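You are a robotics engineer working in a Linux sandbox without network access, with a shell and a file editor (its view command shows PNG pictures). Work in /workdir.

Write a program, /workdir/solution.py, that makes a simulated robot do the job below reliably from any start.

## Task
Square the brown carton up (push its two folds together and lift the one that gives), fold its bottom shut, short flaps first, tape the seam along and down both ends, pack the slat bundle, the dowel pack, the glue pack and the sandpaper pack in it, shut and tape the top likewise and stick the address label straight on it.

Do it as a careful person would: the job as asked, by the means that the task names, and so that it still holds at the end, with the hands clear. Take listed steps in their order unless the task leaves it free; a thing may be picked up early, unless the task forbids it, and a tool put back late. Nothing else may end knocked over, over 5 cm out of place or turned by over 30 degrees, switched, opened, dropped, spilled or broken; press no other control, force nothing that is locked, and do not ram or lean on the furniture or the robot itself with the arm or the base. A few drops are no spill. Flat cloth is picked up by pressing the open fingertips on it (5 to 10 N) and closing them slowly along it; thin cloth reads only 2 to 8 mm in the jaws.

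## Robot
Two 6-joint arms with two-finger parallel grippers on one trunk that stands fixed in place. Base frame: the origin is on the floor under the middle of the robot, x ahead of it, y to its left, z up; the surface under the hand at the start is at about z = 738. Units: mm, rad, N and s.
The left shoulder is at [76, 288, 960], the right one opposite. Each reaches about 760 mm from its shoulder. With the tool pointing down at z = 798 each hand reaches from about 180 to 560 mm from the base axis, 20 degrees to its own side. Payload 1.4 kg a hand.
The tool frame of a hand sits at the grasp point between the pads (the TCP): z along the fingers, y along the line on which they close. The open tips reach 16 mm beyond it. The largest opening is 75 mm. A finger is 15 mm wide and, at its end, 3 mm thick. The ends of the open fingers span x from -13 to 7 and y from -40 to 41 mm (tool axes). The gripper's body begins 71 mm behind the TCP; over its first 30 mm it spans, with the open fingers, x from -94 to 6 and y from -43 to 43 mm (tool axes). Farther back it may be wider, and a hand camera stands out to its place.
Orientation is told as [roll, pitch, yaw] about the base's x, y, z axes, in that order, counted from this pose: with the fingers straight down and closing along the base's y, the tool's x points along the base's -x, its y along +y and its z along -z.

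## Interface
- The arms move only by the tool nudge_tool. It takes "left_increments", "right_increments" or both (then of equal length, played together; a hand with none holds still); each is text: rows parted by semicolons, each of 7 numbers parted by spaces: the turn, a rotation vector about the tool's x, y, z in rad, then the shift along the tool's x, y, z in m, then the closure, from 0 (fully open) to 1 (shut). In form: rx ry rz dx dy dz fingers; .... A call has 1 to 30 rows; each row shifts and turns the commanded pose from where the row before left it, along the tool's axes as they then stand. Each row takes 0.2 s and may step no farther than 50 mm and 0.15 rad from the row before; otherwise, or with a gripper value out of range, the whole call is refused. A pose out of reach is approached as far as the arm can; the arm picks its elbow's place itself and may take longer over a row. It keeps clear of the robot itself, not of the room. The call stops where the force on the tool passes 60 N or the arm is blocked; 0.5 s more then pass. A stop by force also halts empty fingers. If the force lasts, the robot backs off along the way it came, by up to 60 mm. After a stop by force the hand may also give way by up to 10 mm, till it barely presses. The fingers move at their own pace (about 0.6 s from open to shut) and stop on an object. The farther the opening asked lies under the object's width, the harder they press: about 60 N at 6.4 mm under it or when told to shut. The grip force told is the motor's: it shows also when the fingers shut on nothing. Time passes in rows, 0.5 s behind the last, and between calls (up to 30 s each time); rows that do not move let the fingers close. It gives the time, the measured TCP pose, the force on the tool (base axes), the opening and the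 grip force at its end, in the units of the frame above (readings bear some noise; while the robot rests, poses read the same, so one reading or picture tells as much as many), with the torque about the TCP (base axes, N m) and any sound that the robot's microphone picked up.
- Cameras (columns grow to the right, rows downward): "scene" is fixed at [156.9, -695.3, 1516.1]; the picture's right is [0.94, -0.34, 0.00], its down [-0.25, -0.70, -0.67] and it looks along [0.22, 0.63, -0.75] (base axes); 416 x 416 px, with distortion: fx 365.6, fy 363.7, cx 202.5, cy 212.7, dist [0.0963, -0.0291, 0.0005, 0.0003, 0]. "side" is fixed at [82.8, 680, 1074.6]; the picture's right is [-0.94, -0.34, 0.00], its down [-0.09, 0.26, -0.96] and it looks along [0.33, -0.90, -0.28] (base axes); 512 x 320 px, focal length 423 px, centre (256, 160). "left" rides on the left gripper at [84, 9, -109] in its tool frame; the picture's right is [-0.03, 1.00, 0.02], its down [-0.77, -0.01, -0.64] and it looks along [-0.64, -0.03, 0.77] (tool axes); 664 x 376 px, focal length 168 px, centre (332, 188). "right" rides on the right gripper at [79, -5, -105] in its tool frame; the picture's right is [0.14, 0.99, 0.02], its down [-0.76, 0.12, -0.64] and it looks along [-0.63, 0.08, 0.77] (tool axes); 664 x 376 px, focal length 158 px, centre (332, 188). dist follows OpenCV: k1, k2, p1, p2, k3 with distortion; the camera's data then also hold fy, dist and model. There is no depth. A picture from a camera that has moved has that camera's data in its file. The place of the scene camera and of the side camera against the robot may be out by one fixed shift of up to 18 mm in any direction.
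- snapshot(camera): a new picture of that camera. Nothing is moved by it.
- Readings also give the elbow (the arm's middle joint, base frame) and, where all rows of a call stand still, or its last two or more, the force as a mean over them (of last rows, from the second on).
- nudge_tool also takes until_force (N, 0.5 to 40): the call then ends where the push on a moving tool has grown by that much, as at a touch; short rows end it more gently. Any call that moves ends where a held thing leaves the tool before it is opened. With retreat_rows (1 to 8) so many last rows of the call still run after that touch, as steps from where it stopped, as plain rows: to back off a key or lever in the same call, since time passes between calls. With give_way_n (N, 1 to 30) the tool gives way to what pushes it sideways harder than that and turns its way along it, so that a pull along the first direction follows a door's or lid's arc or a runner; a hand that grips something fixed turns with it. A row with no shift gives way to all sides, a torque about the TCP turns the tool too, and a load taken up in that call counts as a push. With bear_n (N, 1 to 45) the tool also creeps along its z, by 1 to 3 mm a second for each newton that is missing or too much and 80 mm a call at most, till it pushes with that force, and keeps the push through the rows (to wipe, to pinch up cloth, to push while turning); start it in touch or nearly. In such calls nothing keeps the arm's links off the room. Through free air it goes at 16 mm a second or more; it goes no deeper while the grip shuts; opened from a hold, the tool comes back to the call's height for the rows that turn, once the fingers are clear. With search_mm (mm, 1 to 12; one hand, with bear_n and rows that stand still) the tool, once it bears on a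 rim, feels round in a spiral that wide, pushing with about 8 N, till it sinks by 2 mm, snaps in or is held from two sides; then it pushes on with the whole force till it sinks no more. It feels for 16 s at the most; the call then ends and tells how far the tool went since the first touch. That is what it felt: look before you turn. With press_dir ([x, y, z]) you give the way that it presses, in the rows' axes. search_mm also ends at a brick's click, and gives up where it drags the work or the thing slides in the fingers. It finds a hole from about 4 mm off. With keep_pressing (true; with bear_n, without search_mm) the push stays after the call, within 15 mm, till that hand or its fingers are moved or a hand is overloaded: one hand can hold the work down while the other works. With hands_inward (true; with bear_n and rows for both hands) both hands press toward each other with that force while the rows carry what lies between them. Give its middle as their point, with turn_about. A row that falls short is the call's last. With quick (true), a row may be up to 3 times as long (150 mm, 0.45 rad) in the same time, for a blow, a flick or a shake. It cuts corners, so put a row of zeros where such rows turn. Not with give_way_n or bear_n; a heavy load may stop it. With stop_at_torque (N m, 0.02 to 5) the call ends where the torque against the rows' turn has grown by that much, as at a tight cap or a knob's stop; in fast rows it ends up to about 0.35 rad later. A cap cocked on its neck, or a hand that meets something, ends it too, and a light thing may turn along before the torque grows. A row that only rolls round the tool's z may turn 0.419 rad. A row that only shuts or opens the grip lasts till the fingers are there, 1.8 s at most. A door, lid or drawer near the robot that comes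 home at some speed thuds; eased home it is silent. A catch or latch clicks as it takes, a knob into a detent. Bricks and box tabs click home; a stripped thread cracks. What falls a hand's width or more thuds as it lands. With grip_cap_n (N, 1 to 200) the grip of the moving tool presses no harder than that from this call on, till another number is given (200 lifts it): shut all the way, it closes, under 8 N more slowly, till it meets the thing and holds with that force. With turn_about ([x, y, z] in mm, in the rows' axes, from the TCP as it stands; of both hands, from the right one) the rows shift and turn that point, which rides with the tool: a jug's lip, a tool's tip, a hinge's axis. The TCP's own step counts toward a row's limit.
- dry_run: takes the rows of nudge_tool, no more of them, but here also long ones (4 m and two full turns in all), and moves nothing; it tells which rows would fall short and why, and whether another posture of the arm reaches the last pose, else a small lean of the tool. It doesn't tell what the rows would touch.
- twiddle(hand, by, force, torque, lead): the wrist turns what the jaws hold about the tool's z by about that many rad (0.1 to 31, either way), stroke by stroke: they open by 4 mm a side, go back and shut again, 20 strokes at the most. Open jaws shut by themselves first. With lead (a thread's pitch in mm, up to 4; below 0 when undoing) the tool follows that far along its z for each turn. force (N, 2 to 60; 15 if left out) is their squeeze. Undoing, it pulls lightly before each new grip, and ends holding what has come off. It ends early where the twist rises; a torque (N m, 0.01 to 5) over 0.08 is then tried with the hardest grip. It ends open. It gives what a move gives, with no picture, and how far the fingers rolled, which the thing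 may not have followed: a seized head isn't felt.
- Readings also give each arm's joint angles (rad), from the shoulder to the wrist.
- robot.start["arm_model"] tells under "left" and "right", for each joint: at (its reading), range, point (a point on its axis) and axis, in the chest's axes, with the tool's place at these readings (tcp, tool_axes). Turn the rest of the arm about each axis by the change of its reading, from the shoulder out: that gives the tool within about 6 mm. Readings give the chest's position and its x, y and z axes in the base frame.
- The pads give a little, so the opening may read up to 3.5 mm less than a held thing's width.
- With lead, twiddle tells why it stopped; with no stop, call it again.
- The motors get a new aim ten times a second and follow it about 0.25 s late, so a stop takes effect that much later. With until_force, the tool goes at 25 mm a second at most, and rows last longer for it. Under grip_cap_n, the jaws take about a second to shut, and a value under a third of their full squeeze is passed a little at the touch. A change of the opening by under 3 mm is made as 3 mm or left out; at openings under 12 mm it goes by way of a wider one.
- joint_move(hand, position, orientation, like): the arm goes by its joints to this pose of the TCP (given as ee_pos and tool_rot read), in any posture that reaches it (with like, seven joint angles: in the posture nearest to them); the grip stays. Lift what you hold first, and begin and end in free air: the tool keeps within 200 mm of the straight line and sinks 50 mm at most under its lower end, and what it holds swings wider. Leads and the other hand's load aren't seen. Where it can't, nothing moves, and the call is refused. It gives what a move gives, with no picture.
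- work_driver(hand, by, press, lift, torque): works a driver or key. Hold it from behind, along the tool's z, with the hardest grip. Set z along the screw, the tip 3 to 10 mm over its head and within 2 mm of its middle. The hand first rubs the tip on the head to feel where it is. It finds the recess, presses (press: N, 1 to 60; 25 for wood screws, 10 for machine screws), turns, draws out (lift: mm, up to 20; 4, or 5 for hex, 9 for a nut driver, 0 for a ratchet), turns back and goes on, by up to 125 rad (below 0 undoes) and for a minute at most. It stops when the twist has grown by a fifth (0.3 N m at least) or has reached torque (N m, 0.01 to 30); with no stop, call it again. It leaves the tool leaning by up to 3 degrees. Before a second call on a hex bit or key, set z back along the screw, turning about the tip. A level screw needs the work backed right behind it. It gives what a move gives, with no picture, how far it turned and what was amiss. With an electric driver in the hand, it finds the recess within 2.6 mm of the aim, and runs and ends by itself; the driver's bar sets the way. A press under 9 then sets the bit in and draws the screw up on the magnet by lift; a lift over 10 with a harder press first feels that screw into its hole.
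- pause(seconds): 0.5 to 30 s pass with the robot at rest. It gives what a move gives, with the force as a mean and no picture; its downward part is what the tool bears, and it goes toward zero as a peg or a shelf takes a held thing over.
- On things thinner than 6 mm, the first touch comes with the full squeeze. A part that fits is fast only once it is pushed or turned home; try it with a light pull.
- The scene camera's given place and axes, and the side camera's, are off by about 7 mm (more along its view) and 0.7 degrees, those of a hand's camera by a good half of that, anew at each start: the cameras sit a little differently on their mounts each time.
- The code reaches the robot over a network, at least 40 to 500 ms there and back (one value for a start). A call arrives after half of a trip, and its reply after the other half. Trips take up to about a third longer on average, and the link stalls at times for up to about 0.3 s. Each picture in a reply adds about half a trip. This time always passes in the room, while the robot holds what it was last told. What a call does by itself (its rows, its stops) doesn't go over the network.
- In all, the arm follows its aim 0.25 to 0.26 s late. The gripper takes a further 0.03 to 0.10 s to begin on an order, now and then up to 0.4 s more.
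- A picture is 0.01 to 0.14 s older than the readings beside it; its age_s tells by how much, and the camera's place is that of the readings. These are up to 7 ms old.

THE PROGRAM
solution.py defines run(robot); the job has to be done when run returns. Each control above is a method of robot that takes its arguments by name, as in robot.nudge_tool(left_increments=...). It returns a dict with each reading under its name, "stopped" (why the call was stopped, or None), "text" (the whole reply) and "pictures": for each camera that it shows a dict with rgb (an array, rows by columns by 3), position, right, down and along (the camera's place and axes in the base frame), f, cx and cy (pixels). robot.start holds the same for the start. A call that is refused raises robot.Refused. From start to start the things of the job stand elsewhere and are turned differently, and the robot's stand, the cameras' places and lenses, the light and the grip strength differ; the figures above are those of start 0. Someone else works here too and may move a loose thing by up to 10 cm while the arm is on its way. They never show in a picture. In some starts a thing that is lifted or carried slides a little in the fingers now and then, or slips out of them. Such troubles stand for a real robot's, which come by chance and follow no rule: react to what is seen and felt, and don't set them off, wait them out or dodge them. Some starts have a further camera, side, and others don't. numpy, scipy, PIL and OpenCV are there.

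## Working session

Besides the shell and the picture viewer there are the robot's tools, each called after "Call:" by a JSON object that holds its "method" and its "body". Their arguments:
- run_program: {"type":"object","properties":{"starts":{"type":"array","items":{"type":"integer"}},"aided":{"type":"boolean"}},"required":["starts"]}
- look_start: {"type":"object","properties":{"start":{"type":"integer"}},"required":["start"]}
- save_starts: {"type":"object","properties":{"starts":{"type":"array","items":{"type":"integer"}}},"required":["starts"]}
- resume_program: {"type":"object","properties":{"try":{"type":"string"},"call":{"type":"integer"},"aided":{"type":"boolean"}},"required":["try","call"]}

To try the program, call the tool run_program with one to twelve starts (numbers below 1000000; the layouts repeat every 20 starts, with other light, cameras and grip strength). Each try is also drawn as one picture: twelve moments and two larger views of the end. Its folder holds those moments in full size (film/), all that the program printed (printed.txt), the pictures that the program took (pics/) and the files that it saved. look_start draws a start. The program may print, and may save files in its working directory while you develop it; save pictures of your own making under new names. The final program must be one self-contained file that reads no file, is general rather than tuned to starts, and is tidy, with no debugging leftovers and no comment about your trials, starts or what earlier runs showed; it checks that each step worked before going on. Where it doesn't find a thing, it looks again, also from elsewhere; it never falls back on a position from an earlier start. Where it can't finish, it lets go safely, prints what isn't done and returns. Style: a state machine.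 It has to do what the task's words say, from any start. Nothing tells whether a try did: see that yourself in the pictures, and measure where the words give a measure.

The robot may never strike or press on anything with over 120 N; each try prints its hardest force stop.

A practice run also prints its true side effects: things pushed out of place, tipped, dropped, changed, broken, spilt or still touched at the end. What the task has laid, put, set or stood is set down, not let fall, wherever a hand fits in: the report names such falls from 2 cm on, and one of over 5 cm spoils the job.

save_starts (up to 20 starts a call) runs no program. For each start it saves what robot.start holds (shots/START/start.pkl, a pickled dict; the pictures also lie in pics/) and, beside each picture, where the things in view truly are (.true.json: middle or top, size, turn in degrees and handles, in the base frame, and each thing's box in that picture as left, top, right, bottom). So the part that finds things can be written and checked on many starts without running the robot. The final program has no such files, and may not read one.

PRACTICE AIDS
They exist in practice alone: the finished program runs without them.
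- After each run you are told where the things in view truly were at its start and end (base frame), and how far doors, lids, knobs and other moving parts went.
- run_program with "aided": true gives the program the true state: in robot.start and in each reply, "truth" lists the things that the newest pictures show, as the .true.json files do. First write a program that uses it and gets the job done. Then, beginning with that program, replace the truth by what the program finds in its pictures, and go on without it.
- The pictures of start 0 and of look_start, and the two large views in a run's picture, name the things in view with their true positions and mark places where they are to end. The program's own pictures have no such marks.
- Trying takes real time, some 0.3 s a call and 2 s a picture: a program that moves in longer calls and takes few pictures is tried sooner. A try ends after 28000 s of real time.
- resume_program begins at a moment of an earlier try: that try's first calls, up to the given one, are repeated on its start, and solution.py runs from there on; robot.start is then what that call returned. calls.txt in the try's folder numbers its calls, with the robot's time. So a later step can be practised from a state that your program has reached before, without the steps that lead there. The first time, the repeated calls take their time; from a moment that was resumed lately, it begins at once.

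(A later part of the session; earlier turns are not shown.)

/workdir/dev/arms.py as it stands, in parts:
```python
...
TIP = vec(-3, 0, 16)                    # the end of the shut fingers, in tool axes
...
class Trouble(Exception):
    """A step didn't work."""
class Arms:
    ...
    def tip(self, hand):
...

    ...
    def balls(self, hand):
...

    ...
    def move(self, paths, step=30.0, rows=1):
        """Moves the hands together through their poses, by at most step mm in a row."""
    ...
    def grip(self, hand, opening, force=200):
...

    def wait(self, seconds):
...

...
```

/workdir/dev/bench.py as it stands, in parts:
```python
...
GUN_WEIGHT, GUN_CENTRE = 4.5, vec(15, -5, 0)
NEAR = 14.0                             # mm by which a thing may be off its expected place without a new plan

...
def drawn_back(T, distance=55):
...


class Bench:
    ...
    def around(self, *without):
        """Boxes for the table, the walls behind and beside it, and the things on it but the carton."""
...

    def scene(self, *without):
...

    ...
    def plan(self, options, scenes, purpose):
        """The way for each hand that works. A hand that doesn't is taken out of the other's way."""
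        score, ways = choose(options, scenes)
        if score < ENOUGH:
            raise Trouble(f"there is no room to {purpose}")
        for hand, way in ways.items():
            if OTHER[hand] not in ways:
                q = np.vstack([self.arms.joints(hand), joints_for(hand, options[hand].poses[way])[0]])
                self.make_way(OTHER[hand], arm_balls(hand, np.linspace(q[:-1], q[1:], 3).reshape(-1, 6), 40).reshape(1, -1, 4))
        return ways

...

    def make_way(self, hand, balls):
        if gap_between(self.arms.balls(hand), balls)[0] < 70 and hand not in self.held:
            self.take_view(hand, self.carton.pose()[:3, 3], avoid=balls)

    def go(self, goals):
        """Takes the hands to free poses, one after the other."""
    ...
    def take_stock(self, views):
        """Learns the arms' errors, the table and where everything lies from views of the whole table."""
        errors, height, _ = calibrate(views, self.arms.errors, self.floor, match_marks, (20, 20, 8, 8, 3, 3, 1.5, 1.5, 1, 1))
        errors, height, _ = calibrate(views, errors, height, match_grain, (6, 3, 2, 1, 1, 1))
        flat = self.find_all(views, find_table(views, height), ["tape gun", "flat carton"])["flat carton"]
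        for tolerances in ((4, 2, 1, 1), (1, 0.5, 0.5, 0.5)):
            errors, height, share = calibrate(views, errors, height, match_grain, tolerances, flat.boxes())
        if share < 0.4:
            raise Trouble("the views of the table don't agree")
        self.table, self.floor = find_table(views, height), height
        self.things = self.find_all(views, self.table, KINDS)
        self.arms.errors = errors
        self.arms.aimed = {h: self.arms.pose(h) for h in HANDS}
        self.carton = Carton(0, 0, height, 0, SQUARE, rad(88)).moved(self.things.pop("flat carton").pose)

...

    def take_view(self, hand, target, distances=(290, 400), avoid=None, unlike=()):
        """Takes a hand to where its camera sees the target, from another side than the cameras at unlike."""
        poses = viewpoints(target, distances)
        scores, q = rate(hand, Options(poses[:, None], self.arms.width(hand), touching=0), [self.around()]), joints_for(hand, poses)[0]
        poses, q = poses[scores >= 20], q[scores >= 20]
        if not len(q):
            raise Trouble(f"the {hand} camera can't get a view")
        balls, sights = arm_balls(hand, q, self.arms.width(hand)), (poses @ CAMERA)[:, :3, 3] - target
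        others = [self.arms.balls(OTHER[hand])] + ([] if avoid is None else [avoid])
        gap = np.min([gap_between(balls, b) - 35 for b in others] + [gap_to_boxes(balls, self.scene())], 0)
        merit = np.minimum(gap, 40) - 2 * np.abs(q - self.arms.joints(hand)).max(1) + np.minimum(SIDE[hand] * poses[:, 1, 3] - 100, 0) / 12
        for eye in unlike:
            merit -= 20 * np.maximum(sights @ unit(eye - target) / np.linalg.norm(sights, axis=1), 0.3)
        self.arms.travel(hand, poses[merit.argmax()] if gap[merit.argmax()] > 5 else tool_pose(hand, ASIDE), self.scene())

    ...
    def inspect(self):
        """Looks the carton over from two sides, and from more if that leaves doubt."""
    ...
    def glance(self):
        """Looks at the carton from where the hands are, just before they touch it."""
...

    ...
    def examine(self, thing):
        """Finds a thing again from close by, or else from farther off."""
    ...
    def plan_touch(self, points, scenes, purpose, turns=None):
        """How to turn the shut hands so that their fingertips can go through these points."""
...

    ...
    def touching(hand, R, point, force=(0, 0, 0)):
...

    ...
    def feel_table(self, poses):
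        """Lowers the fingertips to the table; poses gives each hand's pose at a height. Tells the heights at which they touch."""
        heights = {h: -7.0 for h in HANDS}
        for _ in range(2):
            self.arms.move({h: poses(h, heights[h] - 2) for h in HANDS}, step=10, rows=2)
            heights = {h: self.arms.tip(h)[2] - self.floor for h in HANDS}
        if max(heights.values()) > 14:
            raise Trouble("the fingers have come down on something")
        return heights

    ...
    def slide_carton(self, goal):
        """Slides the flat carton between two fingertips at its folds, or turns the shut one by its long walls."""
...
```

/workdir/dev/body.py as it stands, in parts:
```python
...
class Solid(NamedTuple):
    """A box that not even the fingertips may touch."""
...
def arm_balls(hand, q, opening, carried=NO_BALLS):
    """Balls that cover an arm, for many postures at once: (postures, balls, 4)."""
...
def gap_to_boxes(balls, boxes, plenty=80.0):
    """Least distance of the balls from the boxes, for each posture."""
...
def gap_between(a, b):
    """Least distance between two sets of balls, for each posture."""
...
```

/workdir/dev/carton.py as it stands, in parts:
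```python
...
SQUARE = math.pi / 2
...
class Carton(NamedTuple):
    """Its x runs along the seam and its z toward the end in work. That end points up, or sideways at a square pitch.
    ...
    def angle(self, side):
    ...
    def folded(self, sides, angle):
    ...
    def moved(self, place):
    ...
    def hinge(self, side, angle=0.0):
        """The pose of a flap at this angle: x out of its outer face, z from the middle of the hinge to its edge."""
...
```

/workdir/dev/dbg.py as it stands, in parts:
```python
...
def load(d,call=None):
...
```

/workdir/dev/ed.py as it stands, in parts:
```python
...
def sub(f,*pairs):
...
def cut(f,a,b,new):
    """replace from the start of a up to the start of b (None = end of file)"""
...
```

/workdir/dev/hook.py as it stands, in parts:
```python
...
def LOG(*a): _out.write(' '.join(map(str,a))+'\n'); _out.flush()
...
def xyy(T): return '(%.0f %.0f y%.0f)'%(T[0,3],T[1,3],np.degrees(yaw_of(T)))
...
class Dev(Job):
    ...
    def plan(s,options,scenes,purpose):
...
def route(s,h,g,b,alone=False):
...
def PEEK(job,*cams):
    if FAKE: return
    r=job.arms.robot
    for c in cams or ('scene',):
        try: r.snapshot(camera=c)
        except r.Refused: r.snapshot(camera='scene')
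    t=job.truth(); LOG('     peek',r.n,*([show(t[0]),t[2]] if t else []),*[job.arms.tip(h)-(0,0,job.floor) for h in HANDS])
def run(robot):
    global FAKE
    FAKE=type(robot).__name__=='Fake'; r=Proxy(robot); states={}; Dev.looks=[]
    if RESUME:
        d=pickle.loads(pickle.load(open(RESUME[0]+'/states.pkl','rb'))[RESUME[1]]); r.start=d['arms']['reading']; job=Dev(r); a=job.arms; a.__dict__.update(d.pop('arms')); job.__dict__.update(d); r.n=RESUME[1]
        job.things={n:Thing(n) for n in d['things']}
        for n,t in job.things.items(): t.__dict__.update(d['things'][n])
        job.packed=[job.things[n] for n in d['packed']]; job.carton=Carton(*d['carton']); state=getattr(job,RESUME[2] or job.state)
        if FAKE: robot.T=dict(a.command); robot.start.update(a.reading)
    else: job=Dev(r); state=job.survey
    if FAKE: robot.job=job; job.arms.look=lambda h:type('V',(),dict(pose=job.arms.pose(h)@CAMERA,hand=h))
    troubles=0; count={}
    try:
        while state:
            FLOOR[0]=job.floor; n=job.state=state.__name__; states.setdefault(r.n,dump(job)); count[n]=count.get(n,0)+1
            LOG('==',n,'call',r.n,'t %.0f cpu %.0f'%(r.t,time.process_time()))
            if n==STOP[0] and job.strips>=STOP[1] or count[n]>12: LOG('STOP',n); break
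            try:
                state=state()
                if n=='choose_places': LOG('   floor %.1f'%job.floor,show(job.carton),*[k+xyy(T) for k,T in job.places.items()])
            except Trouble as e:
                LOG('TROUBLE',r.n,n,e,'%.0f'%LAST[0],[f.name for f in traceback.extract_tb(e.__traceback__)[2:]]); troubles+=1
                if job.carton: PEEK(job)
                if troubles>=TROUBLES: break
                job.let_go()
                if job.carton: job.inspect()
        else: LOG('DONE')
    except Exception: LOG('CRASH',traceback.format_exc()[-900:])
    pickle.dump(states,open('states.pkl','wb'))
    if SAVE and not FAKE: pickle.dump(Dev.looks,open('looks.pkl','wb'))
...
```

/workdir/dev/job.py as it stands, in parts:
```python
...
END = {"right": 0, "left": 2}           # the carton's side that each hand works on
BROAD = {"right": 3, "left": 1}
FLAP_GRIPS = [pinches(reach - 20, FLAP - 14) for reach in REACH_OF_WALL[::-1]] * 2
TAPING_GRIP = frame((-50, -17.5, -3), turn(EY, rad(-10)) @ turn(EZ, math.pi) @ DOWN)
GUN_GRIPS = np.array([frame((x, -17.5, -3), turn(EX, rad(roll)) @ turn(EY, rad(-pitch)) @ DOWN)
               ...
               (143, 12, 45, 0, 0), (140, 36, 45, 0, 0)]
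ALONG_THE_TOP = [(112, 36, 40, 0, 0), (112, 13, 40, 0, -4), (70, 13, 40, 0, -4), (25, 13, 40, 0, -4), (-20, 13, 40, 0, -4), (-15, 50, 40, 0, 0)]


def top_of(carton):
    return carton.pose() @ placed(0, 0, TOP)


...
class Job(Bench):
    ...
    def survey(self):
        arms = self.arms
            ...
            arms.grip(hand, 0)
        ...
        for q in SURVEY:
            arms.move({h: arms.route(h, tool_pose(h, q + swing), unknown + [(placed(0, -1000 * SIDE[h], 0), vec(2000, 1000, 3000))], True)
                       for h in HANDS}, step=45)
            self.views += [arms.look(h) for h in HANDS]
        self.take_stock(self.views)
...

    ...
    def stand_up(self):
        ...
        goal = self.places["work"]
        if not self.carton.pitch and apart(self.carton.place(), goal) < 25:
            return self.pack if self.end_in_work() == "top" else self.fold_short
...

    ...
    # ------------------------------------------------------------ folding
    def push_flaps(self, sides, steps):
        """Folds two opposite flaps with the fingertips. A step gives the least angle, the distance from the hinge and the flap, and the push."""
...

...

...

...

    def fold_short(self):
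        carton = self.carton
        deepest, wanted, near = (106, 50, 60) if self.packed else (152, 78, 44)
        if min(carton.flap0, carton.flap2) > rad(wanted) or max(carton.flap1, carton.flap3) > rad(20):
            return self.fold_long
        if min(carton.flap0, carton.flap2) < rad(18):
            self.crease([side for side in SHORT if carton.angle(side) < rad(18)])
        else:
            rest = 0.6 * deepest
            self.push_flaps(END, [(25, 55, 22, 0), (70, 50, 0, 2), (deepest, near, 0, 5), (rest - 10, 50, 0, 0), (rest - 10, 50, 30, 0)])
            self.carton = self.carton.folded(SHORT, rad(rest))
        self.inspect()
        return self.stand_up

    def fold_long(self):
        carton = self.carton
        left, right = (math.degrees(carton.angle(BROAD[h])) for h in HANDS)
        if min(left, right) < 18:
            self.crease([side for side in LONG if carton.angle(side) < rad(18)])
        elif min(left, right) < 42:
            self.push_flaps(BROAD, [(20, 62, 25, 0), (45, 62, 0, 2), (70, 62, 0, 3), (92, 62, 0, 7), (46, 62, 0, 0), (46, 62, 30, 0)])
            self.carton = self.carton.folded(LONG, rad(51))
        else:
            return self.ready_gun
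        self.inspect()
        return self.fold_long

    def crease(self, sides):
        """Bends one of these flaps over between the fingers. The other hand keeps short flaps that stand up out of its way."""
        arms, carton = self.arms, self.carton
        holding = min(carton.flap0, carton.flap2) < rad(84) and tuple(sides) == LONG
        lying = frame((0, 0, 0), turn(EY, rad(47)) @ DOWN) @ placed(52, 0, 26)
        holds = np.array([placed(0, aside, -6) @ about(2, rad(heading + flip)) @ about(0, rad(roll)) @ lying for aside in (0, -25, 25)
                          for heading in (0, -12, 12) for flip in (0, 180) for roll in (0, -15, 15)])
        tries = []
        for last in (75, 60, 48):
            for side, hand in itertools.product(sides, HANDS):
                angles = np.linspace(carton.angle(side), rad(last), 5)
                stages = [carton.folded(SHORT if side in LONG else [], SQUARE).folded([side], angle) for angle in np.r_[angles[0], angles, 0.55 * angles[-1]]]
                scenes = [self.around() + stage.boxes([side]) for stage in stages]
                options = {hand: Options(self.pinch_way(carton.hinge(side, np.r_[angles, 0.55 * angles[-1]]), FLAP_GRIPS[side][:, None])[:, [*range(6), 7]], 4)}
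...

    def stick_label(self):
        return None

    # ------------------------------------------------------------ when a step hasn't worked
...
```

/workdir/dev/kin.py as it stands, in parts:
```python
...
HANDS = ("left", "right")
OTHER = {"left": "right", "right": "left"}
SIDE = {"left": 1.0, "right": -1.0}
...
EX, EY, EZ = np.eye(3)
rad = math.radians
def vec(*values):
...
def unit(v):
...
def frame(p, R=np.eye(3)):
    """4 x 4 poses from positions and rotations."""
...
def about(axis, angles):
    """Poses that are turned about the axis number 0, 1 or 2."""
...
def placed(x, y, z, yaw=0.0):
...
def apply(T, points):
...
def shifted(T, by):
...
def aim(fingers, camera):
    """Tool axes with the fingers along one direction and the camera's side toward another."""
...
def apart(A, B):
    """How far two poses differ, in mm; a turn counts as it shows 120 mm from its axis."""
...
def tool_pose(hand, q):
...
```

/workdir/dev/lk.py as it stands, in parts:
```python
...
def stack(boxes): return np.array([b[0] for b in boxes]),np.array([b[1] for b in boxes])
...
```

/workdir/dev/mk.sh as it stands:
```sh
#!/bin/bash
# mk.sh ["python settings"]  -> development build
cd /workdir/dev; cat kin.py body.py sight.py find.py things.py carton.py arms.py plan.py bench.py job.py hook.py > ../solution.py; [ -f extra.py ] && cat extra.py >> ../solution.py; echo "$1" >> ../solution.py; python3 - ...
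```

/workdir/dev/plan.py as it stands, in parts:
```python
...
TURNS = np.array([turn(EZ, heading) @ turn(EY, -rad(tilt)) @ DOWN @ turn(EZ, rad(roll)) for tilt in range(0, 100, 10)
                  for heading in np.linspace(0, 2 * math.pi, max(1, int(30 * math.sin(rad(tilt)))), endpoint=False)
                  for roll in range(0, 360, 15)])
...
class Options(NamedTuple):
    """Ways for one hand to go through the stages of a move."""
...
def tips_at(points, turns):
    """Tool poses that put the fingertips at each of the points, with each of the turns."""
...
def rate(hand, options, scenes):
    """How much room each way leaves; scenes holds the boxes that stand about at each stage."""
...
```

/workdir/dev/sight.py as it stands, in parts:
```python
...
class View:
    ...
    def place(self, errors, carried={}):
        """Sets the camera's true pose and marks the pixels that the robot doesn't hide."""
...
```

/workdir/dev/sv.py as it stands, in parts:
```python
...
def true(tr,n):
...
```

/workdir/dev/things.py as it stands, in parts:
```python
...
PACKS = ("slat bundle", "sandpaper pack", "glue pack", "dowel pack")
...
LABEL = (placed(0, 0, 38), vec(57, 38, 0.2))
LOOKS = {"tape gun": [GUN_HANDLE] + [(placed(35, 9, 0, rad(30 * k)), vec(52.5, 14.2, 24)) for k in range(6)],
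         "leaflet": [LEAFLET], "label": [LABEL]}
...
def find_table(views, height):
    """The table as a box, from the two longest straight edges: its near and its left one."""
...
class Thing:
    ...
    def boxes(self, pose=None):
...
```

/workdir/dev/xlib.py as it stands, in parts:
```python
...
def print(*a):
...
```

```bash
cd /workdir/dev; grep -n '^def \|^[A-Z_]* *[,=]\|^class ' kin.py body.py | cut -c1-200; cat ed.py lk.py
```

```text
kin.py:12:HANDS = ("left", "right")
kin.py:13:OTHER = {"left": "right", "right": "left"}
kin.py:14:SIDE = {"left": 1.0, "right": -1.0}
kin.py:15:DOWN = np.diag([-1.0, 1.0, -1.0])
kin.py:16:EX, EY, EZ = np.eye(3)
kin.py:20:def vec(*values):
kin.py:24:def unit(v):
kin.py:29:def turn(axis, angle):
kin.py:34:def from_rotvec(v):
kin.py:38:def to_rotvec(R):
kin.py:42:def frame(p, R=np.eye(3)):
kin.py:50:def about(axis, angles):
kin.py:60:def placed(x, y, z, yaw=0.0):
kin.py:64:def yaw_of(T):
kin.py:68:def inverse(T):
kin.py:72:def apply(T, points):
kin.py:76:def shifted(T, by):
kin.py:80:def blend(A, B, s):
kin.py:86:def aim(fingers, camera):
kin.py:93:def apart(A, B):
kin.py:98:def wrap(angle, period=2 * math.pi):
kin.py:103:UPPER_ARM, FOREARM, FOREARM_BEND, WRIST_LINK = 264.0, 252.24, 0.2402, 73.9
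kin.py:104:WRIST_IN_TOOL = vec(-44.0, 0.0, -166.4)
kin.py:105:JOINT_LOW = vec(-2.583, -1.536, 0.035, -1.536, 0.035, -2.059)
kin.py:106:JOINT_HIGH = vec(3.019, 2.059, 3.054, 1.536, 3.107, 2.059)
kin.py:107:MIRROR = np.diag([1.0, -1.0, 1.0, 1.0])
kin.py:110:def arm_points(hand, q):
kin.py:119:def tool_pose(hand, q):
kin.py:125:def joints_for(hand, T):
kin.py:145:JOINT_STIFFNESS = vec(80, 80, 80, 10, 10, 10)       # N m / rad
kin.py:148:def jacobian(hand, q, point):
kin.py:159:def leaning(hand, T, force, point=(0, 0, 0), torque=(0, 0, 0)):
body.py:4:def _rod(a, b, r0, r1, n):
body.py:9:FINGER_BALLS = np.array([[-3, 0, 10, 6], [-5, 0, -4, 9], [-6, 0, -22, 12], [-28, 0, -24, 11], [-10, 0, -46, 17],
body.py:11:HAND_BALLS = np.array([[x, y, -86, 22] for x in (-12, -44, -76) for y in (-22, 22)]
body.py:14:NO_BALLS = np.zeros((0, 4))
body.py:15:TRUNK = [(frame((45, 0, 426)), vec(122, 442, 426)), (frame((-40, 0, 1300)), vec(45, 45, 450))]
body.py:18:class Solid(NamedTuple):
body.py:24:def arm_balls(hand, q, opening, carried=NO_BALLS):
body.py:51:def gap_to_box(balls, pose, half):
body.py:57:def gap_to_boxes(balls, boxes, plenty=80.0):
body.py:68:def gap_between(a, b):
body.py:74:def gap_to_self(hand, balls):
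body.py:80:def find_path(start, goal, gap, margin):
"""tiny edit helper"""
def sub(f,*pairs):
    s=open('/workdir/dev/'+f).read()
    for a,b in zip(pairs[::2],pairs[1::2]):
        assert s.count(a)==1,(f,s.count(a),a[:80])
        s=s.replace(a,b)
    open('/workdir/dev/'+f,'w').write(s)
def cut(f,a,b,new):
    """replace from the start of a up to the start of b (None = end of file)"""
    s=open('/workdir/dev/'+f).read(); assert s.count(a)==1,(f,s.count(a),a[:80]); i=s.index(a); j=s.index(b,i+1) if b else len(s)
    open('/workdir/dev/'+f,'w').write(s[:i]+new+s[j:])
"""looks loader: L=looks('051_start0'); views(l); crop(); sheet()"""
from dbg import *
import glob
def looks(run): return pickle.load(open('/workdir/runs/%s/looks.pkl'%run,'rb'))
def views(l):
    out=[]
    for d in l['views']:
        v=View.__new__(View); v.__dict__.update(d); v.image=np.log(np.float32(cv2.imdecode(d['image'],1))+8); v.free=np.unpackbits(d['free']).reshape(v.image.shape[:2]); out.append(v)
    return out
def stack(boxes): return np.array([b[0] for b in boxes]),np.array([b[1] for b in boxes])
def crop(v,c,r,sets=(),n=330,text=''):
    c=np.asarray(c,float); eye=v.pose[:3,3]; R=aim(c-eye,EZ); g=np.linspace(-r,r,n); X,Y=np.meshgrid(g,g); px=v.project(c+X[...,None]*R[:,1]-Y[...,None]*R[:,0])
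    im=np.ascontiguousarray(np.uint8(255*(np.clip(np.exp(v.colours(px))-8,0,255)/255*(.5+.5*v.shows(px))[...,None])**.8))
    for boxes,col in sets:
        poses,halves=stack(boxes)
        b,_,u=edge_points(halves,r/20); P=np.einsum('nab,nb->na',poses[b,:3,:3],halves[b]*u)+poses[b,:3,3]; P=P[first_hit(eye,P-eye,poses,halves)>.998]
        d=(P-eye)@R; d=d[d[:,2]>1]; d=d[:,:2]/d[:,2:]*np.linalg.norm(c-eye)/r*(n-1)/2
        for a,bb in d[np.abs(d).max(1)<n/2-1]: im[int(n/2-a),int(n/2+bb)]=col
    cv2.putText(im,text,(3,14),0,.45,(255,255,0),1); return im
def raw(v,w=500): return cv2.resize(np.uint8((np.exp(v.image)-7.9)*(.6+.4*v.free[...,None])),(w,w*376//664),interpolation=cv2.INTER_AREA)
def sheet(ims,cols=4):
    ims=list(ims); ims+=[0*ims[0]]*(-len(ims)%cols); cv2.imwrite('/workdir/pics/z.png',np.vstack([np.hstack(ims[i:i+cols]) for i in range(0,len(ims),cols)])[...,::-1])
```

```bash
cd /workdir/dev; cat > /tmp/e.py <<'EOF'
import sys; sys.path.insert(0,'/workdir/dev')
from ed import *
cut('job.py','    def push_flaps(self','    def crease(self','''    def fold_short(self):
        """Over-folds the short flaps as far as there is room in the carton, so that they stay down."""
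        carton = self.carton
        least = math.degrees(min(carton.flap0, carton.flap2))
        if least > (48 if self.packed else 78) or max(carton.flap1, carton.flap3) > rad(20):
            return self.fold_long
        if least > 48:
            self.push_flaps(END, {h: stroke(carton.angle(END[h]), 152, 44, 5) for h in HANDS})
        else:
            self.fold_one(END, 106)
        self.inspect()
        return self.stand_up

    def fold_long(self):
        if min(self.carton.flap1, self.carton.flap3) > rad(42):
            return self.ready_gun
        self.fold_one(BROAD, 92)
        self.inspect()
        return self.fold_long if apart(self.carton.place(), self.places["work"]) < 45 else self.stand_up

    def fold_one(self, sides, deepest):
        """Breaks the crease of one of two opposite flaps. Once both are broken, pushes a flap down while the other hand backs the carton."""
        stiff = sorted(side for side in sides.values() if self.carton.angle(side) < rad(18))
        if stiff:
            self.crease(stiff)
        else:
            hand = min(HANDS, key=lambda h: self.carton.angle(sides[h]))
            self.push_flaps(sides, {hand: stroke(self.carton.angle(sides[hand]), deepest, 58, 6), OTHER[hand]: BACKING})

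    def push_flaps(self, sides, strokes):
        """Takes the fingertips through a stroke each, on two opposite sides."""
        flap = lambda h, step: self.carton.hinge(sides[h], rad(step[0]))
        point = lambda h, step: apply(flap(h, step), (5 + step[2], 0, step[1]))
        pose = lambda h, step: self.touching(h, turns[h], point(h, step), -step[3] * flap(h, step)[:3, 0])
        stages = [self.carton] * len(BACKING)
        for h, side in sides.items():
            stages = [stage.folded([side], max(rad(step[0]), stage.angle(side))) for stage, step in zip(stages, strokes[h])]
        turns = self.plan_touch({h: [point(h, step) for step in strokes[h]] for h in HANDS},
                                [self.around() + stage.boxes() for stage in stages], "fold the flaps")
        self.go({h: pose(h, strokes[h][0]) for h in HANDS})
        self.glance()
        for first, last, seconds in ((0, 2, 6), (2, 4, 0.5)):
            self.arms.move({h: [pose(h, step) for k in range(first, last) for step in np.linspace(*strokes[h][k:k + 2], (4, 16, 10, 3)[k])[1:]]
                            for h in HANDS}, step=12)
            self.arms.wait(seconds)
            if not first: PEEK(self)
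        self.carton = stages[-1]

''')
sub('job.py','''def top_of(carton):''','''def stroke(angle, deepest, distance, force):
    """Steps that push a flap over and let it back: its angle, the fingertips' distance from its hinge and its face, and their push."""
    first, last = math.degrees(angle), 0.53 * deepest
    return [(first, 54, 22, 0), (first, 54, 0, 0), (deepest, distance, 0, force), (last, 54, 0, 0), (last, 54, 30, 0)]


def top_of(carton):''',
'''TAPING_GRIP = frame(''','''BACKING = [(0, -14, gap, 0) for gap in (22, 0, 0, 0, 30)]
TAPING_GRIP = frame(''',
'''            arms.move({h: arms.route(h, tool_pose(h, q + swing), unknown + [(placed(0, -1000 * SIDE[h], 0), vec(2000, 1000, 3000))], True)
                       for h in HANDS}, step=45)
''','''            paths = {h: arms.route(h, tool_pose(h, q + swing), unknown + [(placed(0, -1000 * SIDE[h], 0), vec(2000, 1000, 3000))], True) for h in HANDS}
            arms.move({h: path or arms.aimed[h] for h, path in paths.items()}, step=45)
''',
'''        if not self.carton.pitch and apart(self.carton.place(), goal) < 25:''','''        if not self.carton.pitch and apart(self.carton.place(), goal) < 30:''')
sub('bench.py','''self.make_way(OTHER[hand], arm_balls(hand, np.linspace(q[:-1], q[1:], 3).reshape(-1, 6), 40).reshape(1, -1, 4))''',
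'''self.make_way(OTHER[hand], arm_balls(hand, np.linspace(q[:-1], q[1:], 3).reshape(-1, 6), 40).reshape(1, -1, 4),
                              scenes[len(scenes) // 2] + scenes[-1])''',
'''    def make_way(self, hand, balls):
        if gap_between(self.arms.balls(hand), balls)[0] < 70 and hand not in self.held:
            self.take_view(hand, self.carton.pose()[:3, 3], avoid=balls)''','''    def make_way(self, hand, balls, boxes):
        own = self.arms.balls(hand)
        if (gap_between(own, balls)[0] < 70 or gap_to_boxes(own, boxes)[0] < 30) and hand not in self.held:
            self.take_view(hand, self.carton.pose()[:3, 3], avoid=balls, boxes=boxes)''',
'''avoid=None, unlike=()):''','''avoid=None, boxes=(), unlike=()):''',
'''[gap_to_boxes(balls, self.scene())], 0)
        merit = np.minimum(gap, 40)''','''[gap_to_boxes(balls, [*self.scene(), *boxes])], 0)
        merit = np.minimum(gap, 40)''',
'''        self.table, self.floor = find_table(views, height), height''','''        height += GRAIN_DEPTH
        self.table, self.floor = find_table(views, height), height''',
'''NEAR = 14.0 ''','''GRAIN_DEPTH = 3.0                       # mm by which the table's grain seems to lie under its top
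NEAR = 14.0 ''',
'heights = {h: -7.0 for h in HANDS}','heights = {h: -9.0 for h in HANDS}','> 14:\n            raise Trouble("the fingers have come','> 12:\n            raise Trouble("the fingers have come')
sub('hook.py','count[n]>12','count[n]>(30 if n=="stand_up" else 16)')
EOF
python3 /tmp/e.py; sed -n 84,100p kin.py; sed -n 9,16p body.py; sed -n 159,170p kin.py; python3 - <<'EOF'
import json
t=json.load(open('/workdir/shots/0/pics/000_scene.true.json'))
for x in (t if isinstance(t,list) else t.get('things',t)):
    if 'label' in x['name'] or 'leaf' in x['name']: print(x)
EOF
```

```text
def aim(fingers, camera):
    """Tool axes with the fingers along one direction and the camera's side toward another."""
    z = unit(fingers)
    x = unit(np.asarray(camera, float) - z * (z @ np.asarray(camera, float)))
    return np.column_stack([x, np.cross(z, x), z])


def apart(A, B):
    """How far two poses differ, in mm; a turn counts as it shows 120 mm from its axis."""
    return np.linalg.norm(A[:3, 3] - B[:3, 3]) + 120 * np.linalg.norm(to_rotvec(A[:3, :3].T @ B[:3, :3]))


def wrap(angle, period=2 * math.pi):
    return (angle + period / 2) % period - period / 2

FINGER_BALLS = np.array([[-3, 0, 10, 6], [-5, 0, -4, 9], [-6, 0, -22, 12], [-28, 0, -24, 11], [-10, 0, -46, 17],
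                         [-38, 0, -48, 16], [-62, 0, -56, 13]], float)
HAND_BALLS = np.array([[x, y, -86, 22] for x in (-12, -44, -76) for y in (-22, 22)]
                      + _rod((-44, 0, -115), (-44, 0, -175), 34, 38, 3)
                      + _rod((5, 0, -135), (55, 0, -128), 12, 12, 3) + [[84, 0, -114, 24]], float)
NO_BALLS = np.zeros((0, 4))
TRUNK = [(frame((45, 0, 426)), vec(122, 442, 426)), (frame((-40, 0, 1300)), vec(45, 45, 450))]

def leaning(hand, T, force, point=(0, 0, 0), torque=(0, 0, 0)):
    """The command with which the soft arm stands at T while it exerts a force at a point of the tool."""
    q = joints_for(hand, T)[0]
    return tool_pose(hand, q + jacobian(hand, q, point).T @ np.r_[force, torque] / JOINT_STIFFNESS)
{'name': 'address label', 'centre': [509.0, -488.0, 814.0], 'size': [76.0, 114.0, 0.0], 'yaw': -94.0, 'tilt': 0, 'foot_top_z': [813.0, 814.0], 'box': [295, 305, 366, 356]}
```

View /workdir/start0/pics/000_right.png

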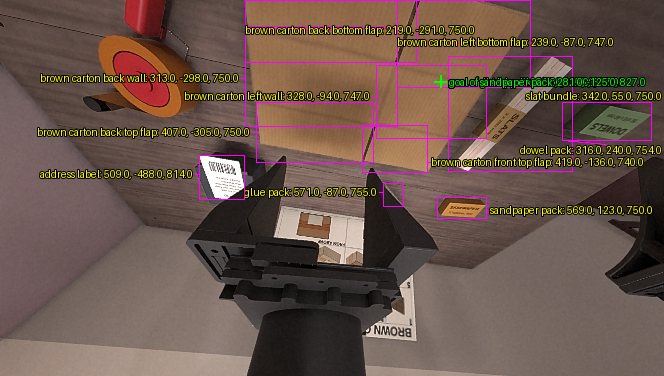

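```bash
cd /workdir/dev; cat > /tmp/e.py <<'EOF'
import sys; sys.path.insert(0,'/workdir/dev')
from ed import *
sub('job.py','''    def stick_label(self):
        return None
''','''    # ------------------------------------------------------------ labelling
    def label_options(self, carton):
        """Every way to pinch the label with every spot for it: before it, at it, over the spot, at that and drawn out."""
        first = np.tile(self.things["label"].pose @ LABEL[0] @ LABEL_GRIPS, (len(LABEL_SPOTS), 1, 1))
        last = dipped((top_of(carton) @ LABEL_SPOTS[:, None] @ LABEL_GRIPS).reshape(-1, 4, 4), 20, 4)
        poses = np.stack([drawn_back(first, 40), first, shifted(last, 60 * EZ), last, drawn_back(last, 40)], 1)
        return Options(poses, 14, liking=np.tile(20 * LABEL_GRIPS[:, 0, 2], len(LABEL_SPOTS)))

    def stick_label(self):
        """Takes the label by its free end, lays it on a long flap and presses it down."""
        arms, label = self.arms, self.things["label"]
        self.examine(label)
        feeder = [Solid(label.pose @ FEEDER[0], FEEDER[1])]
        scenes = lambda carton: [self.around(label) + feeder + carton.boxes()] * 5
        turned = [self.carton] + [self.carton.moved(self.places["work"] @ about(2, rad(angle))) for angle in (-30, -55, -80)]
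        scores = [rate("right", self.label_options(carton), scenes(carton)).max() - 6 * (carton is not self.carton) for carton in turned]
        LOG("   label", np.array(scores))
        if np.argmax(scores):
            self.slide_carton(turned[np.argmax(scores)].place())
            return self.stick_label
        options = self.label_options(self.carton)
        way = self.plan({"right": options}, scenes(self.carton), "lay the label")["right"]
        spot = lambda: top_of(self.carton) @ LABEL_SPOTS[way // len(LABEL_GRIPS)]
        poses = lambda: self.label_options(self.carton).poses[way]
        dabs = [(25, 0), (-10, 0), (-42, -22), (-42, 22), (0, 24), (42, 22), (42, -22), (0, -24)]
        turn_left = TURNS[self.plan({"right": Options(poses()[None, [2, 3, 4, 0, 0]], 14),
                                     "left": Options(tips_at(apply(spot(), [(90, 0, 70), (25, 0, 0), (25, 0, 0), (-42, 22, 0), (-42, -22, 0)]), TURNS),
                                                     liking=-10 * TURNS[:, 2, 2])}, scenes(self.carton), "press the label")["left"]]
        dab = lambda x, y, up, force=0: self.touching("left", turn_left, apply(spot(), (x, y, up)), -force * EZ)
        arms.grip("right", 30)
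        self.go({"right": poses()[0]})
        PEEK(self, "right", "left")
        arms.move({"right": poses()[:2]}, step=10)
        arms.grip("right", 0)
        PEEK(self, "right")
        arms.move({"right": shifted(poses()[1], vec(10, 80)[:, None] * EZ)}, step=8)
        PEEK(self, "right", "scene")
        arms.grip("left", 0)
        self.go({"right": poses()[2], "left": dab(90, 0, 70)})
        self.glance()
        PEEK(self, "side")
        forward = unit(poses()[3][:3, 2] * (1, 1, 0))
        arms.move({"right": [shifted(poses()[3], up * EZ + ahead * forward) for up, ahead in ((60, 6), (32, 6), (16, 1.5), (0, 0))]}, step=6)
        PEEK(self, "side", "left", "right")
        arms.move({"left": [dab(25, 0, 30), dab(25, 0, 0), dab(25, 0, 0, 6)]}, step=10)
        arms.grip("right", 8)
        arms.move({"right": poses()[4]}, step=5)
        PEEK(self, "side", "left", "right")
        self.take_view("right", spot()[:3, 3])
        arms.move({"left": [dab(x, y, up, force) for x, y in dabs for up, force in ((15, 0), (0, 0), (0, 6), (0, 6), (0, 0), (15, 0))][3:]
                   + [dab(0, 0, 70)]}, step=10, rows=2)
        self.inspect()
        return None
''','''def stroke(angle''','''LABEL_GRIPS = np.array([placed(-47, -aside * math.sin(slant), 0, slant) @ frame((0, 0, 0), aim(EX, flip * EY)) @ placed(3, 0, -8)
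                        for slant in np.radians(range(-90, 91, 15)) for aside in (10, 26) for flip in (1, -1)])
LABEL_SPOTS = np.array([placed(0, aside, 0, yaw) for aside in (42, -42) for yaw in (0, math.pi)])


def dipped(T, angle, rise):
    """Level tool poses with their jaws one over the other, raised and turned about the fingertips to point downward."""
    return shifted(T @ frame(TIP) @ about(0, rad(angle) * np.sign(T[..., 2, 1])) @ frame(-TIP), rise * EZ)


def stroke(angle''','''(-15, 50, 40, 0, 0)]


LABEL_GRIPS''','''(-15, 50, 40, 0, 0)]
LABEL_GRIPS''')
sub('things.py','''LOOKS = {"tape gun"''','''FEEDER = (placed(27, 0, 0), vec(59, 60, 37))
LOOKS = {"tape gun"''')
sub('hook.py','''*[job.arms.tip(h)-(0,0,job.floor) for h in HANDS])''','''*[job.arms.tip(h)-(0,0,job.floor) for h in HANDS],*([{k:v for k,v in r.fresh.get('address label',{}).items() if k not in('name','box','size')}] if 'label' in job.state else []))''')
EOF
python3 /tmp/e.py; ./mk.sh "TROUBLES=3"; time timeout 570 python3 fake.py 1 2 3 4 7 9
```

```text
1 == stick_label call 560 t 0 cpu 26 lim 0 DONE
2 == stick_label call 586 t 0 cpu 28 lim 0 TROUBLE 588 stick_label there is no room to lay the label -10 ['plan', 'plan']
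4 == stick_label call 561 t 0 cpu 26 lim 0 TROUBLE 563 stick_label there is no room to lay the label 0 ['plan', 'plan']
3 == stick_label call 574 t 0 cpu 27 lim 0 TROUBLE 576 stick_label there is no room to lay the label -0 ['plan', 'plan']
9 == stick_label call 557 t 0 cpu 26 lim 0 TROUBLE 559 stick_label there is no room to lay the label -0 ['plan', 'plan']
7 == stick_label call 600 t 0 cpu 28 lim 0 TROUBLE 602 stick_label there is no room to lay the label -2 ['plan', 'plan']
real	1m24.080s
user	2m36.741s
sys	0m6.380s
```

```bash
cd /workdir/dev; cat dbg.py; cat > /tmp/l.py <<'EOF'
import sys; sys.path.insert(0,'/workdir/dev')
from dbg import *
sl=np.round(np.degrees(np.arctan2(LABEL_GRIPS[:,1,2],LABEL_GRIPS[:,0,2]))).astype(int); fl=np.sign(LABEL_GRIPS[:,2,1])
def rng(ok):
    return ' '.join('%s:%s'%('L' if f>0 else 'R',(sl[ok&(fl==f)].min(),sl[ok&(fl==f)].max()) if (ok&(fl==f)).any() else '-') for f in (1,-1)).replace('np.int64','').replace('(','').replace(')','')
for i in range(20):
    j=load(i); label=j.things['label']; sc=j.around(label,*[j.things[n] for n in PACKS])+[Solid(label.pose@FEEDER[0],FEEDER[1])]
    out=[]
    for dip in (0,15,30):
        f=dipped(label.pose@LABEL[0]@LABEL_GRIPS,dip,0); s=rate('right',Options(np.stack([drawn_back(f,30),f],1),14),[sc]*2); out.append(rng(s>8))
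    print(i,xyy(label.pose),' | '.join(out))
for psi in (-65,-90,-115,-140):
  c=Carton(375,0,j.floor,rad(psi),0,0,*[SQUARE]*5)
  for dip in (20,35):
    print(psi,dip,' | '.join(rng(rate('right',Options(np.stack([shifted(f,50*EZ),f,drawn_back(f,30)],1),14),[j.around()[:1]+c.boxes()]*3)>8) for S in LABEL_SPOTS for f in [dipped(top_of(c)@S@LABEL_GRIPS,dip,4)]))
EOF
python3 /tmp/l.py
```

```text
"""load a saved state: job=load(dir,call=None) with a Fake robot"""
import os; os.environ['OMP_NUM_THREADS']=os.environ['OPENBLAS_NUM_THREADS']='1'
import sys; sys.path.insert(0,'/workdir'); sys.path.insert(0,'/workdir/dev'); os.makedirs('/tmp/dbg',exist_ok=True); os.chdir('/tmp/dbg')
import solution as S, fake
from solution import *
S.FAKE=True; S.LOG=print
def load(d,call=None):
    lay=int(re.findall(r'\d+',str(d))[-1])%20
    d='/tmp/fake/%d'%d if isinstance(d,int) else '/workdir/runs/'+d
    st=pickle.load(open(d+'/states.pkl','rb')); d=pickle.loads(st[call or max(st)]); robot=fake.Fake(lay); r=Proxy(robot)
    r.start=d['arms']['reading']; job=Dev(r); a=job.arms; a.__dict__.update(d.pop('arms')); job.__dict__.update(d)
    job.things={n:Thing(n) for n in d['things']}
    for n,t in job.things.items(): t.__dict__.update(d['things'][n])
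    job.packed=[job.things[n] for n in d['packed']]; job.carton=Carton(*d['carton']); robot.T=dict(a.command); robot.start.update(a.reading); robot.job=job
    a.look=lambda h:type('V',(),dict(pose=a.pose(h)@CAMERA,hand=h))
    return job
0 (509 -491 y-4) L:- R:- | L:0, 45 R:-60, 15 | L:-45, 45 R:-90, 0
1 (755 -226 y6) L:-60, -15 R:-45, -30 | L:-45, 45 R:-45, 30 | L:-30, 30 R:-30, 30
2 (448 -385 y-11) L:- R:- | L:30, 60 R:-60, -30 | L:15, 75 R:-75, -15
3 (659 -265 y-11) L:-45, -45 R:-45, -30 | L:-15, 60 R:-45, 45 | L:-15, 75 R:-45, 45
4 (577 -408 y-5) L:- R:- | L:-45, 60 R:-60, 30 | L:-30, 60 R:-75, 15
5 (510 -215 y7) L:- R:- | L:30, 60 R:-60, -30 | L:-15, 75 R:-75, 30
6 (660 -265 y9) L:- R:- | L:-45, 45 R:-60, 30 | L:-30, 45 R:-60, 15
7 (518 -437 y-14) L:- R:- | L:30, 60 R:-60, -30 | L:-30, 75 R:-75, 15
8 (553 -417 y-8) L:- R:- | L:-45, 60 R:-60, 30 | L:-30, 60 R:-75, 15
9 (601 -431 y-33) L:- R:-30, -30 | L:-15, 60 R:-45, 60 | L:0, 90 R:-45, 45
10 (606 -265 y7) L:- R:- | L:-30, 60 R:-60, 30 | L:-30, 60 R:-75, 15
11 (633 -481 y-10) L:- R:-45, -45 | L:-45, 45 R:-60, 30 | L:-30, 45 R:-60, 15
12 (687 -181 y13) L:-60, -60 R:-45, -30 | L:-45, 45 R:-60, 30 | L:-30, 45 R:-45, 15
13 (541 -211 y-1) L:- R:- | L:45, 60 R:-45, 45 | L:-15, 90 R:-60, 30
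14 (252 -546 y-31) L:- R:- | L:- R:- | L:45, 60 R:-90, -90
15 (513 -499 y-13) L:- R:- | L:-45, 60 R:-60, -30 | L:-30, 60 R:-90, 15
16 (632 -313 y-11) L:- R:-45, -45 | L:-30, 60 R:-45, 45 | L:-15, 75 R:-45, 30
17 (470 -510 y-11) L:- R:- | L:15, 45 R:-60, -45 | L:-45, 60 R:-90, 0
18 (581 -389 y-8) L:- R:- | L:-30, 60 R:-60, 30 | L:-30, 60 R:-75, 15
19 (640 -65 y-2) L:-30, -30 R:-30, 0 | L:-15, 60 R:-30, 60 | L:0, 75 R:-30, 45
-65 20 L:- R:- | L:-30, -15 R:- | L:90, 90 R:45, 60 | L:-60, 0 R:-90, -45
-65 35 L:90, 90 R:45, 90 | L:-90, -15 R:-90, -60 | L:90, 90 R:45, 90 | L:-90, 0 R:-90, -60
-90 20 L:- R:- | L:-30, 15 R:- | L:- R:75, 90 | L:-30, 0 R:-90, -15
-90 35 L:- R:60, 90 | L:-75, 15 R:-90, -30 | L:- R:75, 90 | L:-60, 30 R:-90, -30
-115 20 L:- R:- | L:-30, 45 R:0, 0 | L:- R:- | L:-45, 0 R:-90, -75
-115 35 L:- R:90, 90 | L:-45, 45 R:-90, -15 | L:- R:90, 90 | L:-30, 60 R:-90, 0
-140 20 L:- R:- | L:-30, 60 R:- | L:- R:- | L:-15, -15 R:-60, 30
-140 35 L:- R:- | L:-15, 75 R:-75, 15 | L:- R:- | L:-15, 90 R:-60, 30
```

```bash
cd /workdir/dev; cat > /tmp/e.py <<'EOF'
import sys; sys.path.insert(0,'/workdir/dev')
from ed import *
cut('job.py','LABEL_GRIPS = np','def stroke(angle','''LABEL_GRIPS = np.array([placed(-47, -aside * math.sin(slant), 0, slant) @ about(1, rad(dip)) @ frame((0, 0, 0), aim(EX, flip * EY)) @ placed(3, 0, -9)
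                        for slant in np.radians(range(-90, 91, 15)) for aside in (10, 26) for dip in (18, 25, 32) for flip in (1, -1)])
LABEL_SPOTS = np.array([placed(0, aside, 0, yaw) for aside in (42, -42) for yaw in (0, math.pi)])


''')
sub('job.py','''        last = dipped((top_of(carton) @ LABEL_SPOTS[:, None] @ LABEL_GRIPS).reshape(-1, 4, 4), 20, 4)
        poses = np.stack([drawn_back(first, 40), first, shifted(last, 60 * EZ), last, drawn_back(last, 40)], 1)
        return Options(poses, 14, liking=np.tile(20 * LABEL_GRIPS[:, 0, 2], len(LABEL_SPOTS)))''',
'''        last = shifted(top_of(carton) @ LABEL_SPOTS[:, None] @ LABEL_GRIPS, 6 * EZ).reshape(-1, 4, 4)
        back = lambda T: shifted(T, T[:, :3, 2] * (-36, -36, 0))
        return Options(np.stack([back(first), first, shifted(last, 60 * EZ), last, back(last)], 1), 14,
                       liking=np.tile(40 * LABEL_GRIPS[:, 0, 2], len(LABEL_SPOTS)))''',
'''vec(10, 80)[:, None] * EZ)}, step=8)
''','''vec(10, 80)[:, None] * EZ)}, step=8)
        if not self.strips:
            self.take_view("left", arms.tip("right"), (250, 450)); PEEK(self, "right", "left", "scene"); return None
''','''        if np.argmax(scores):''','''        if not self.strips: self.carton = turned[np.argmax(scores)]
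        elif np.argmax(scores):''')
EOF
python3 /tmp/e.py; ./mk.sh "TROUBLES=3"; time timeout 570 python3 fake.py 2 7 14 5;  grep -h -A3 '^ *label' /tmp/fake/{2,7,14,5}/out.txt
cat > extra.py <<'EOF'
def _cp(s):
    s.places['work']=placed(375,0,s.floor,rad(-65)); s.carton=Carton(375,0,s.floor,rad(-65),0,0,*[SQUARE]*5); return s.stick_label
Dev.choose_places=_cp
EOF
./mk.sh "TROUBLES=1"
```

```text
7 == stick_label call 600 t 0 cpu 28 lim 0 DONE
2 == stick_label call 597 t 0 cpu 29 lim 0 DONE
5 == fold_long call 437 t 0 cpu 26 lim 0 TROUBLE 437 fold_long there is no room to crease a flap 6 ['fold_one', 'crease', 'plan', 'plan']
14 == stick_label call 595 t 0 cpu 30 lim 0 DONE
   label [40 48 48 48]
   588 plan push it along 29 l az0 tilt10 cam[-5 -9 -1] r az72 tilt10 cam[-8 5 0]
== stick_label call 597 t 0 cpu 29
   label [54 48 48 48]
   599 plan lay the label 54 r az4 tilt58 cam[-1 10 0]
   599 plan press the label 21 l az-72 tilt20 cam[-7 -7 2] r az100 tilt58 cam[-10 -2 0]
DONE
--
   label [56 50 50 48]
   602 plan lay the label 56 r az-14 tilt58 cam[2 10 0]
   602 plan press the label 26 l az-72 tilt10 cam[-8 -5 0] r az115 tilt58 cam[-9 -4 0]
DONE
--
   label [16 10 35 35]
   585 plan push it along 22 l az-72 tilt20 cam[5 9 -2] r az103 tilt30 cam[2 -8 -5]
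== stick_label call 595 t 0 cpu 30
   label [41 10 35 35]
   597 plan lay the label 41 r az14 tilt58 cam[-2 10 0]
   597 plan press the label 20 l az-72 tilt20 cam[-7 -7 2] r az80 tilt58 cam[-10 2 0]
DONE
real	1m2.536s
user	1m52.523s
sys	0m6.053s
```

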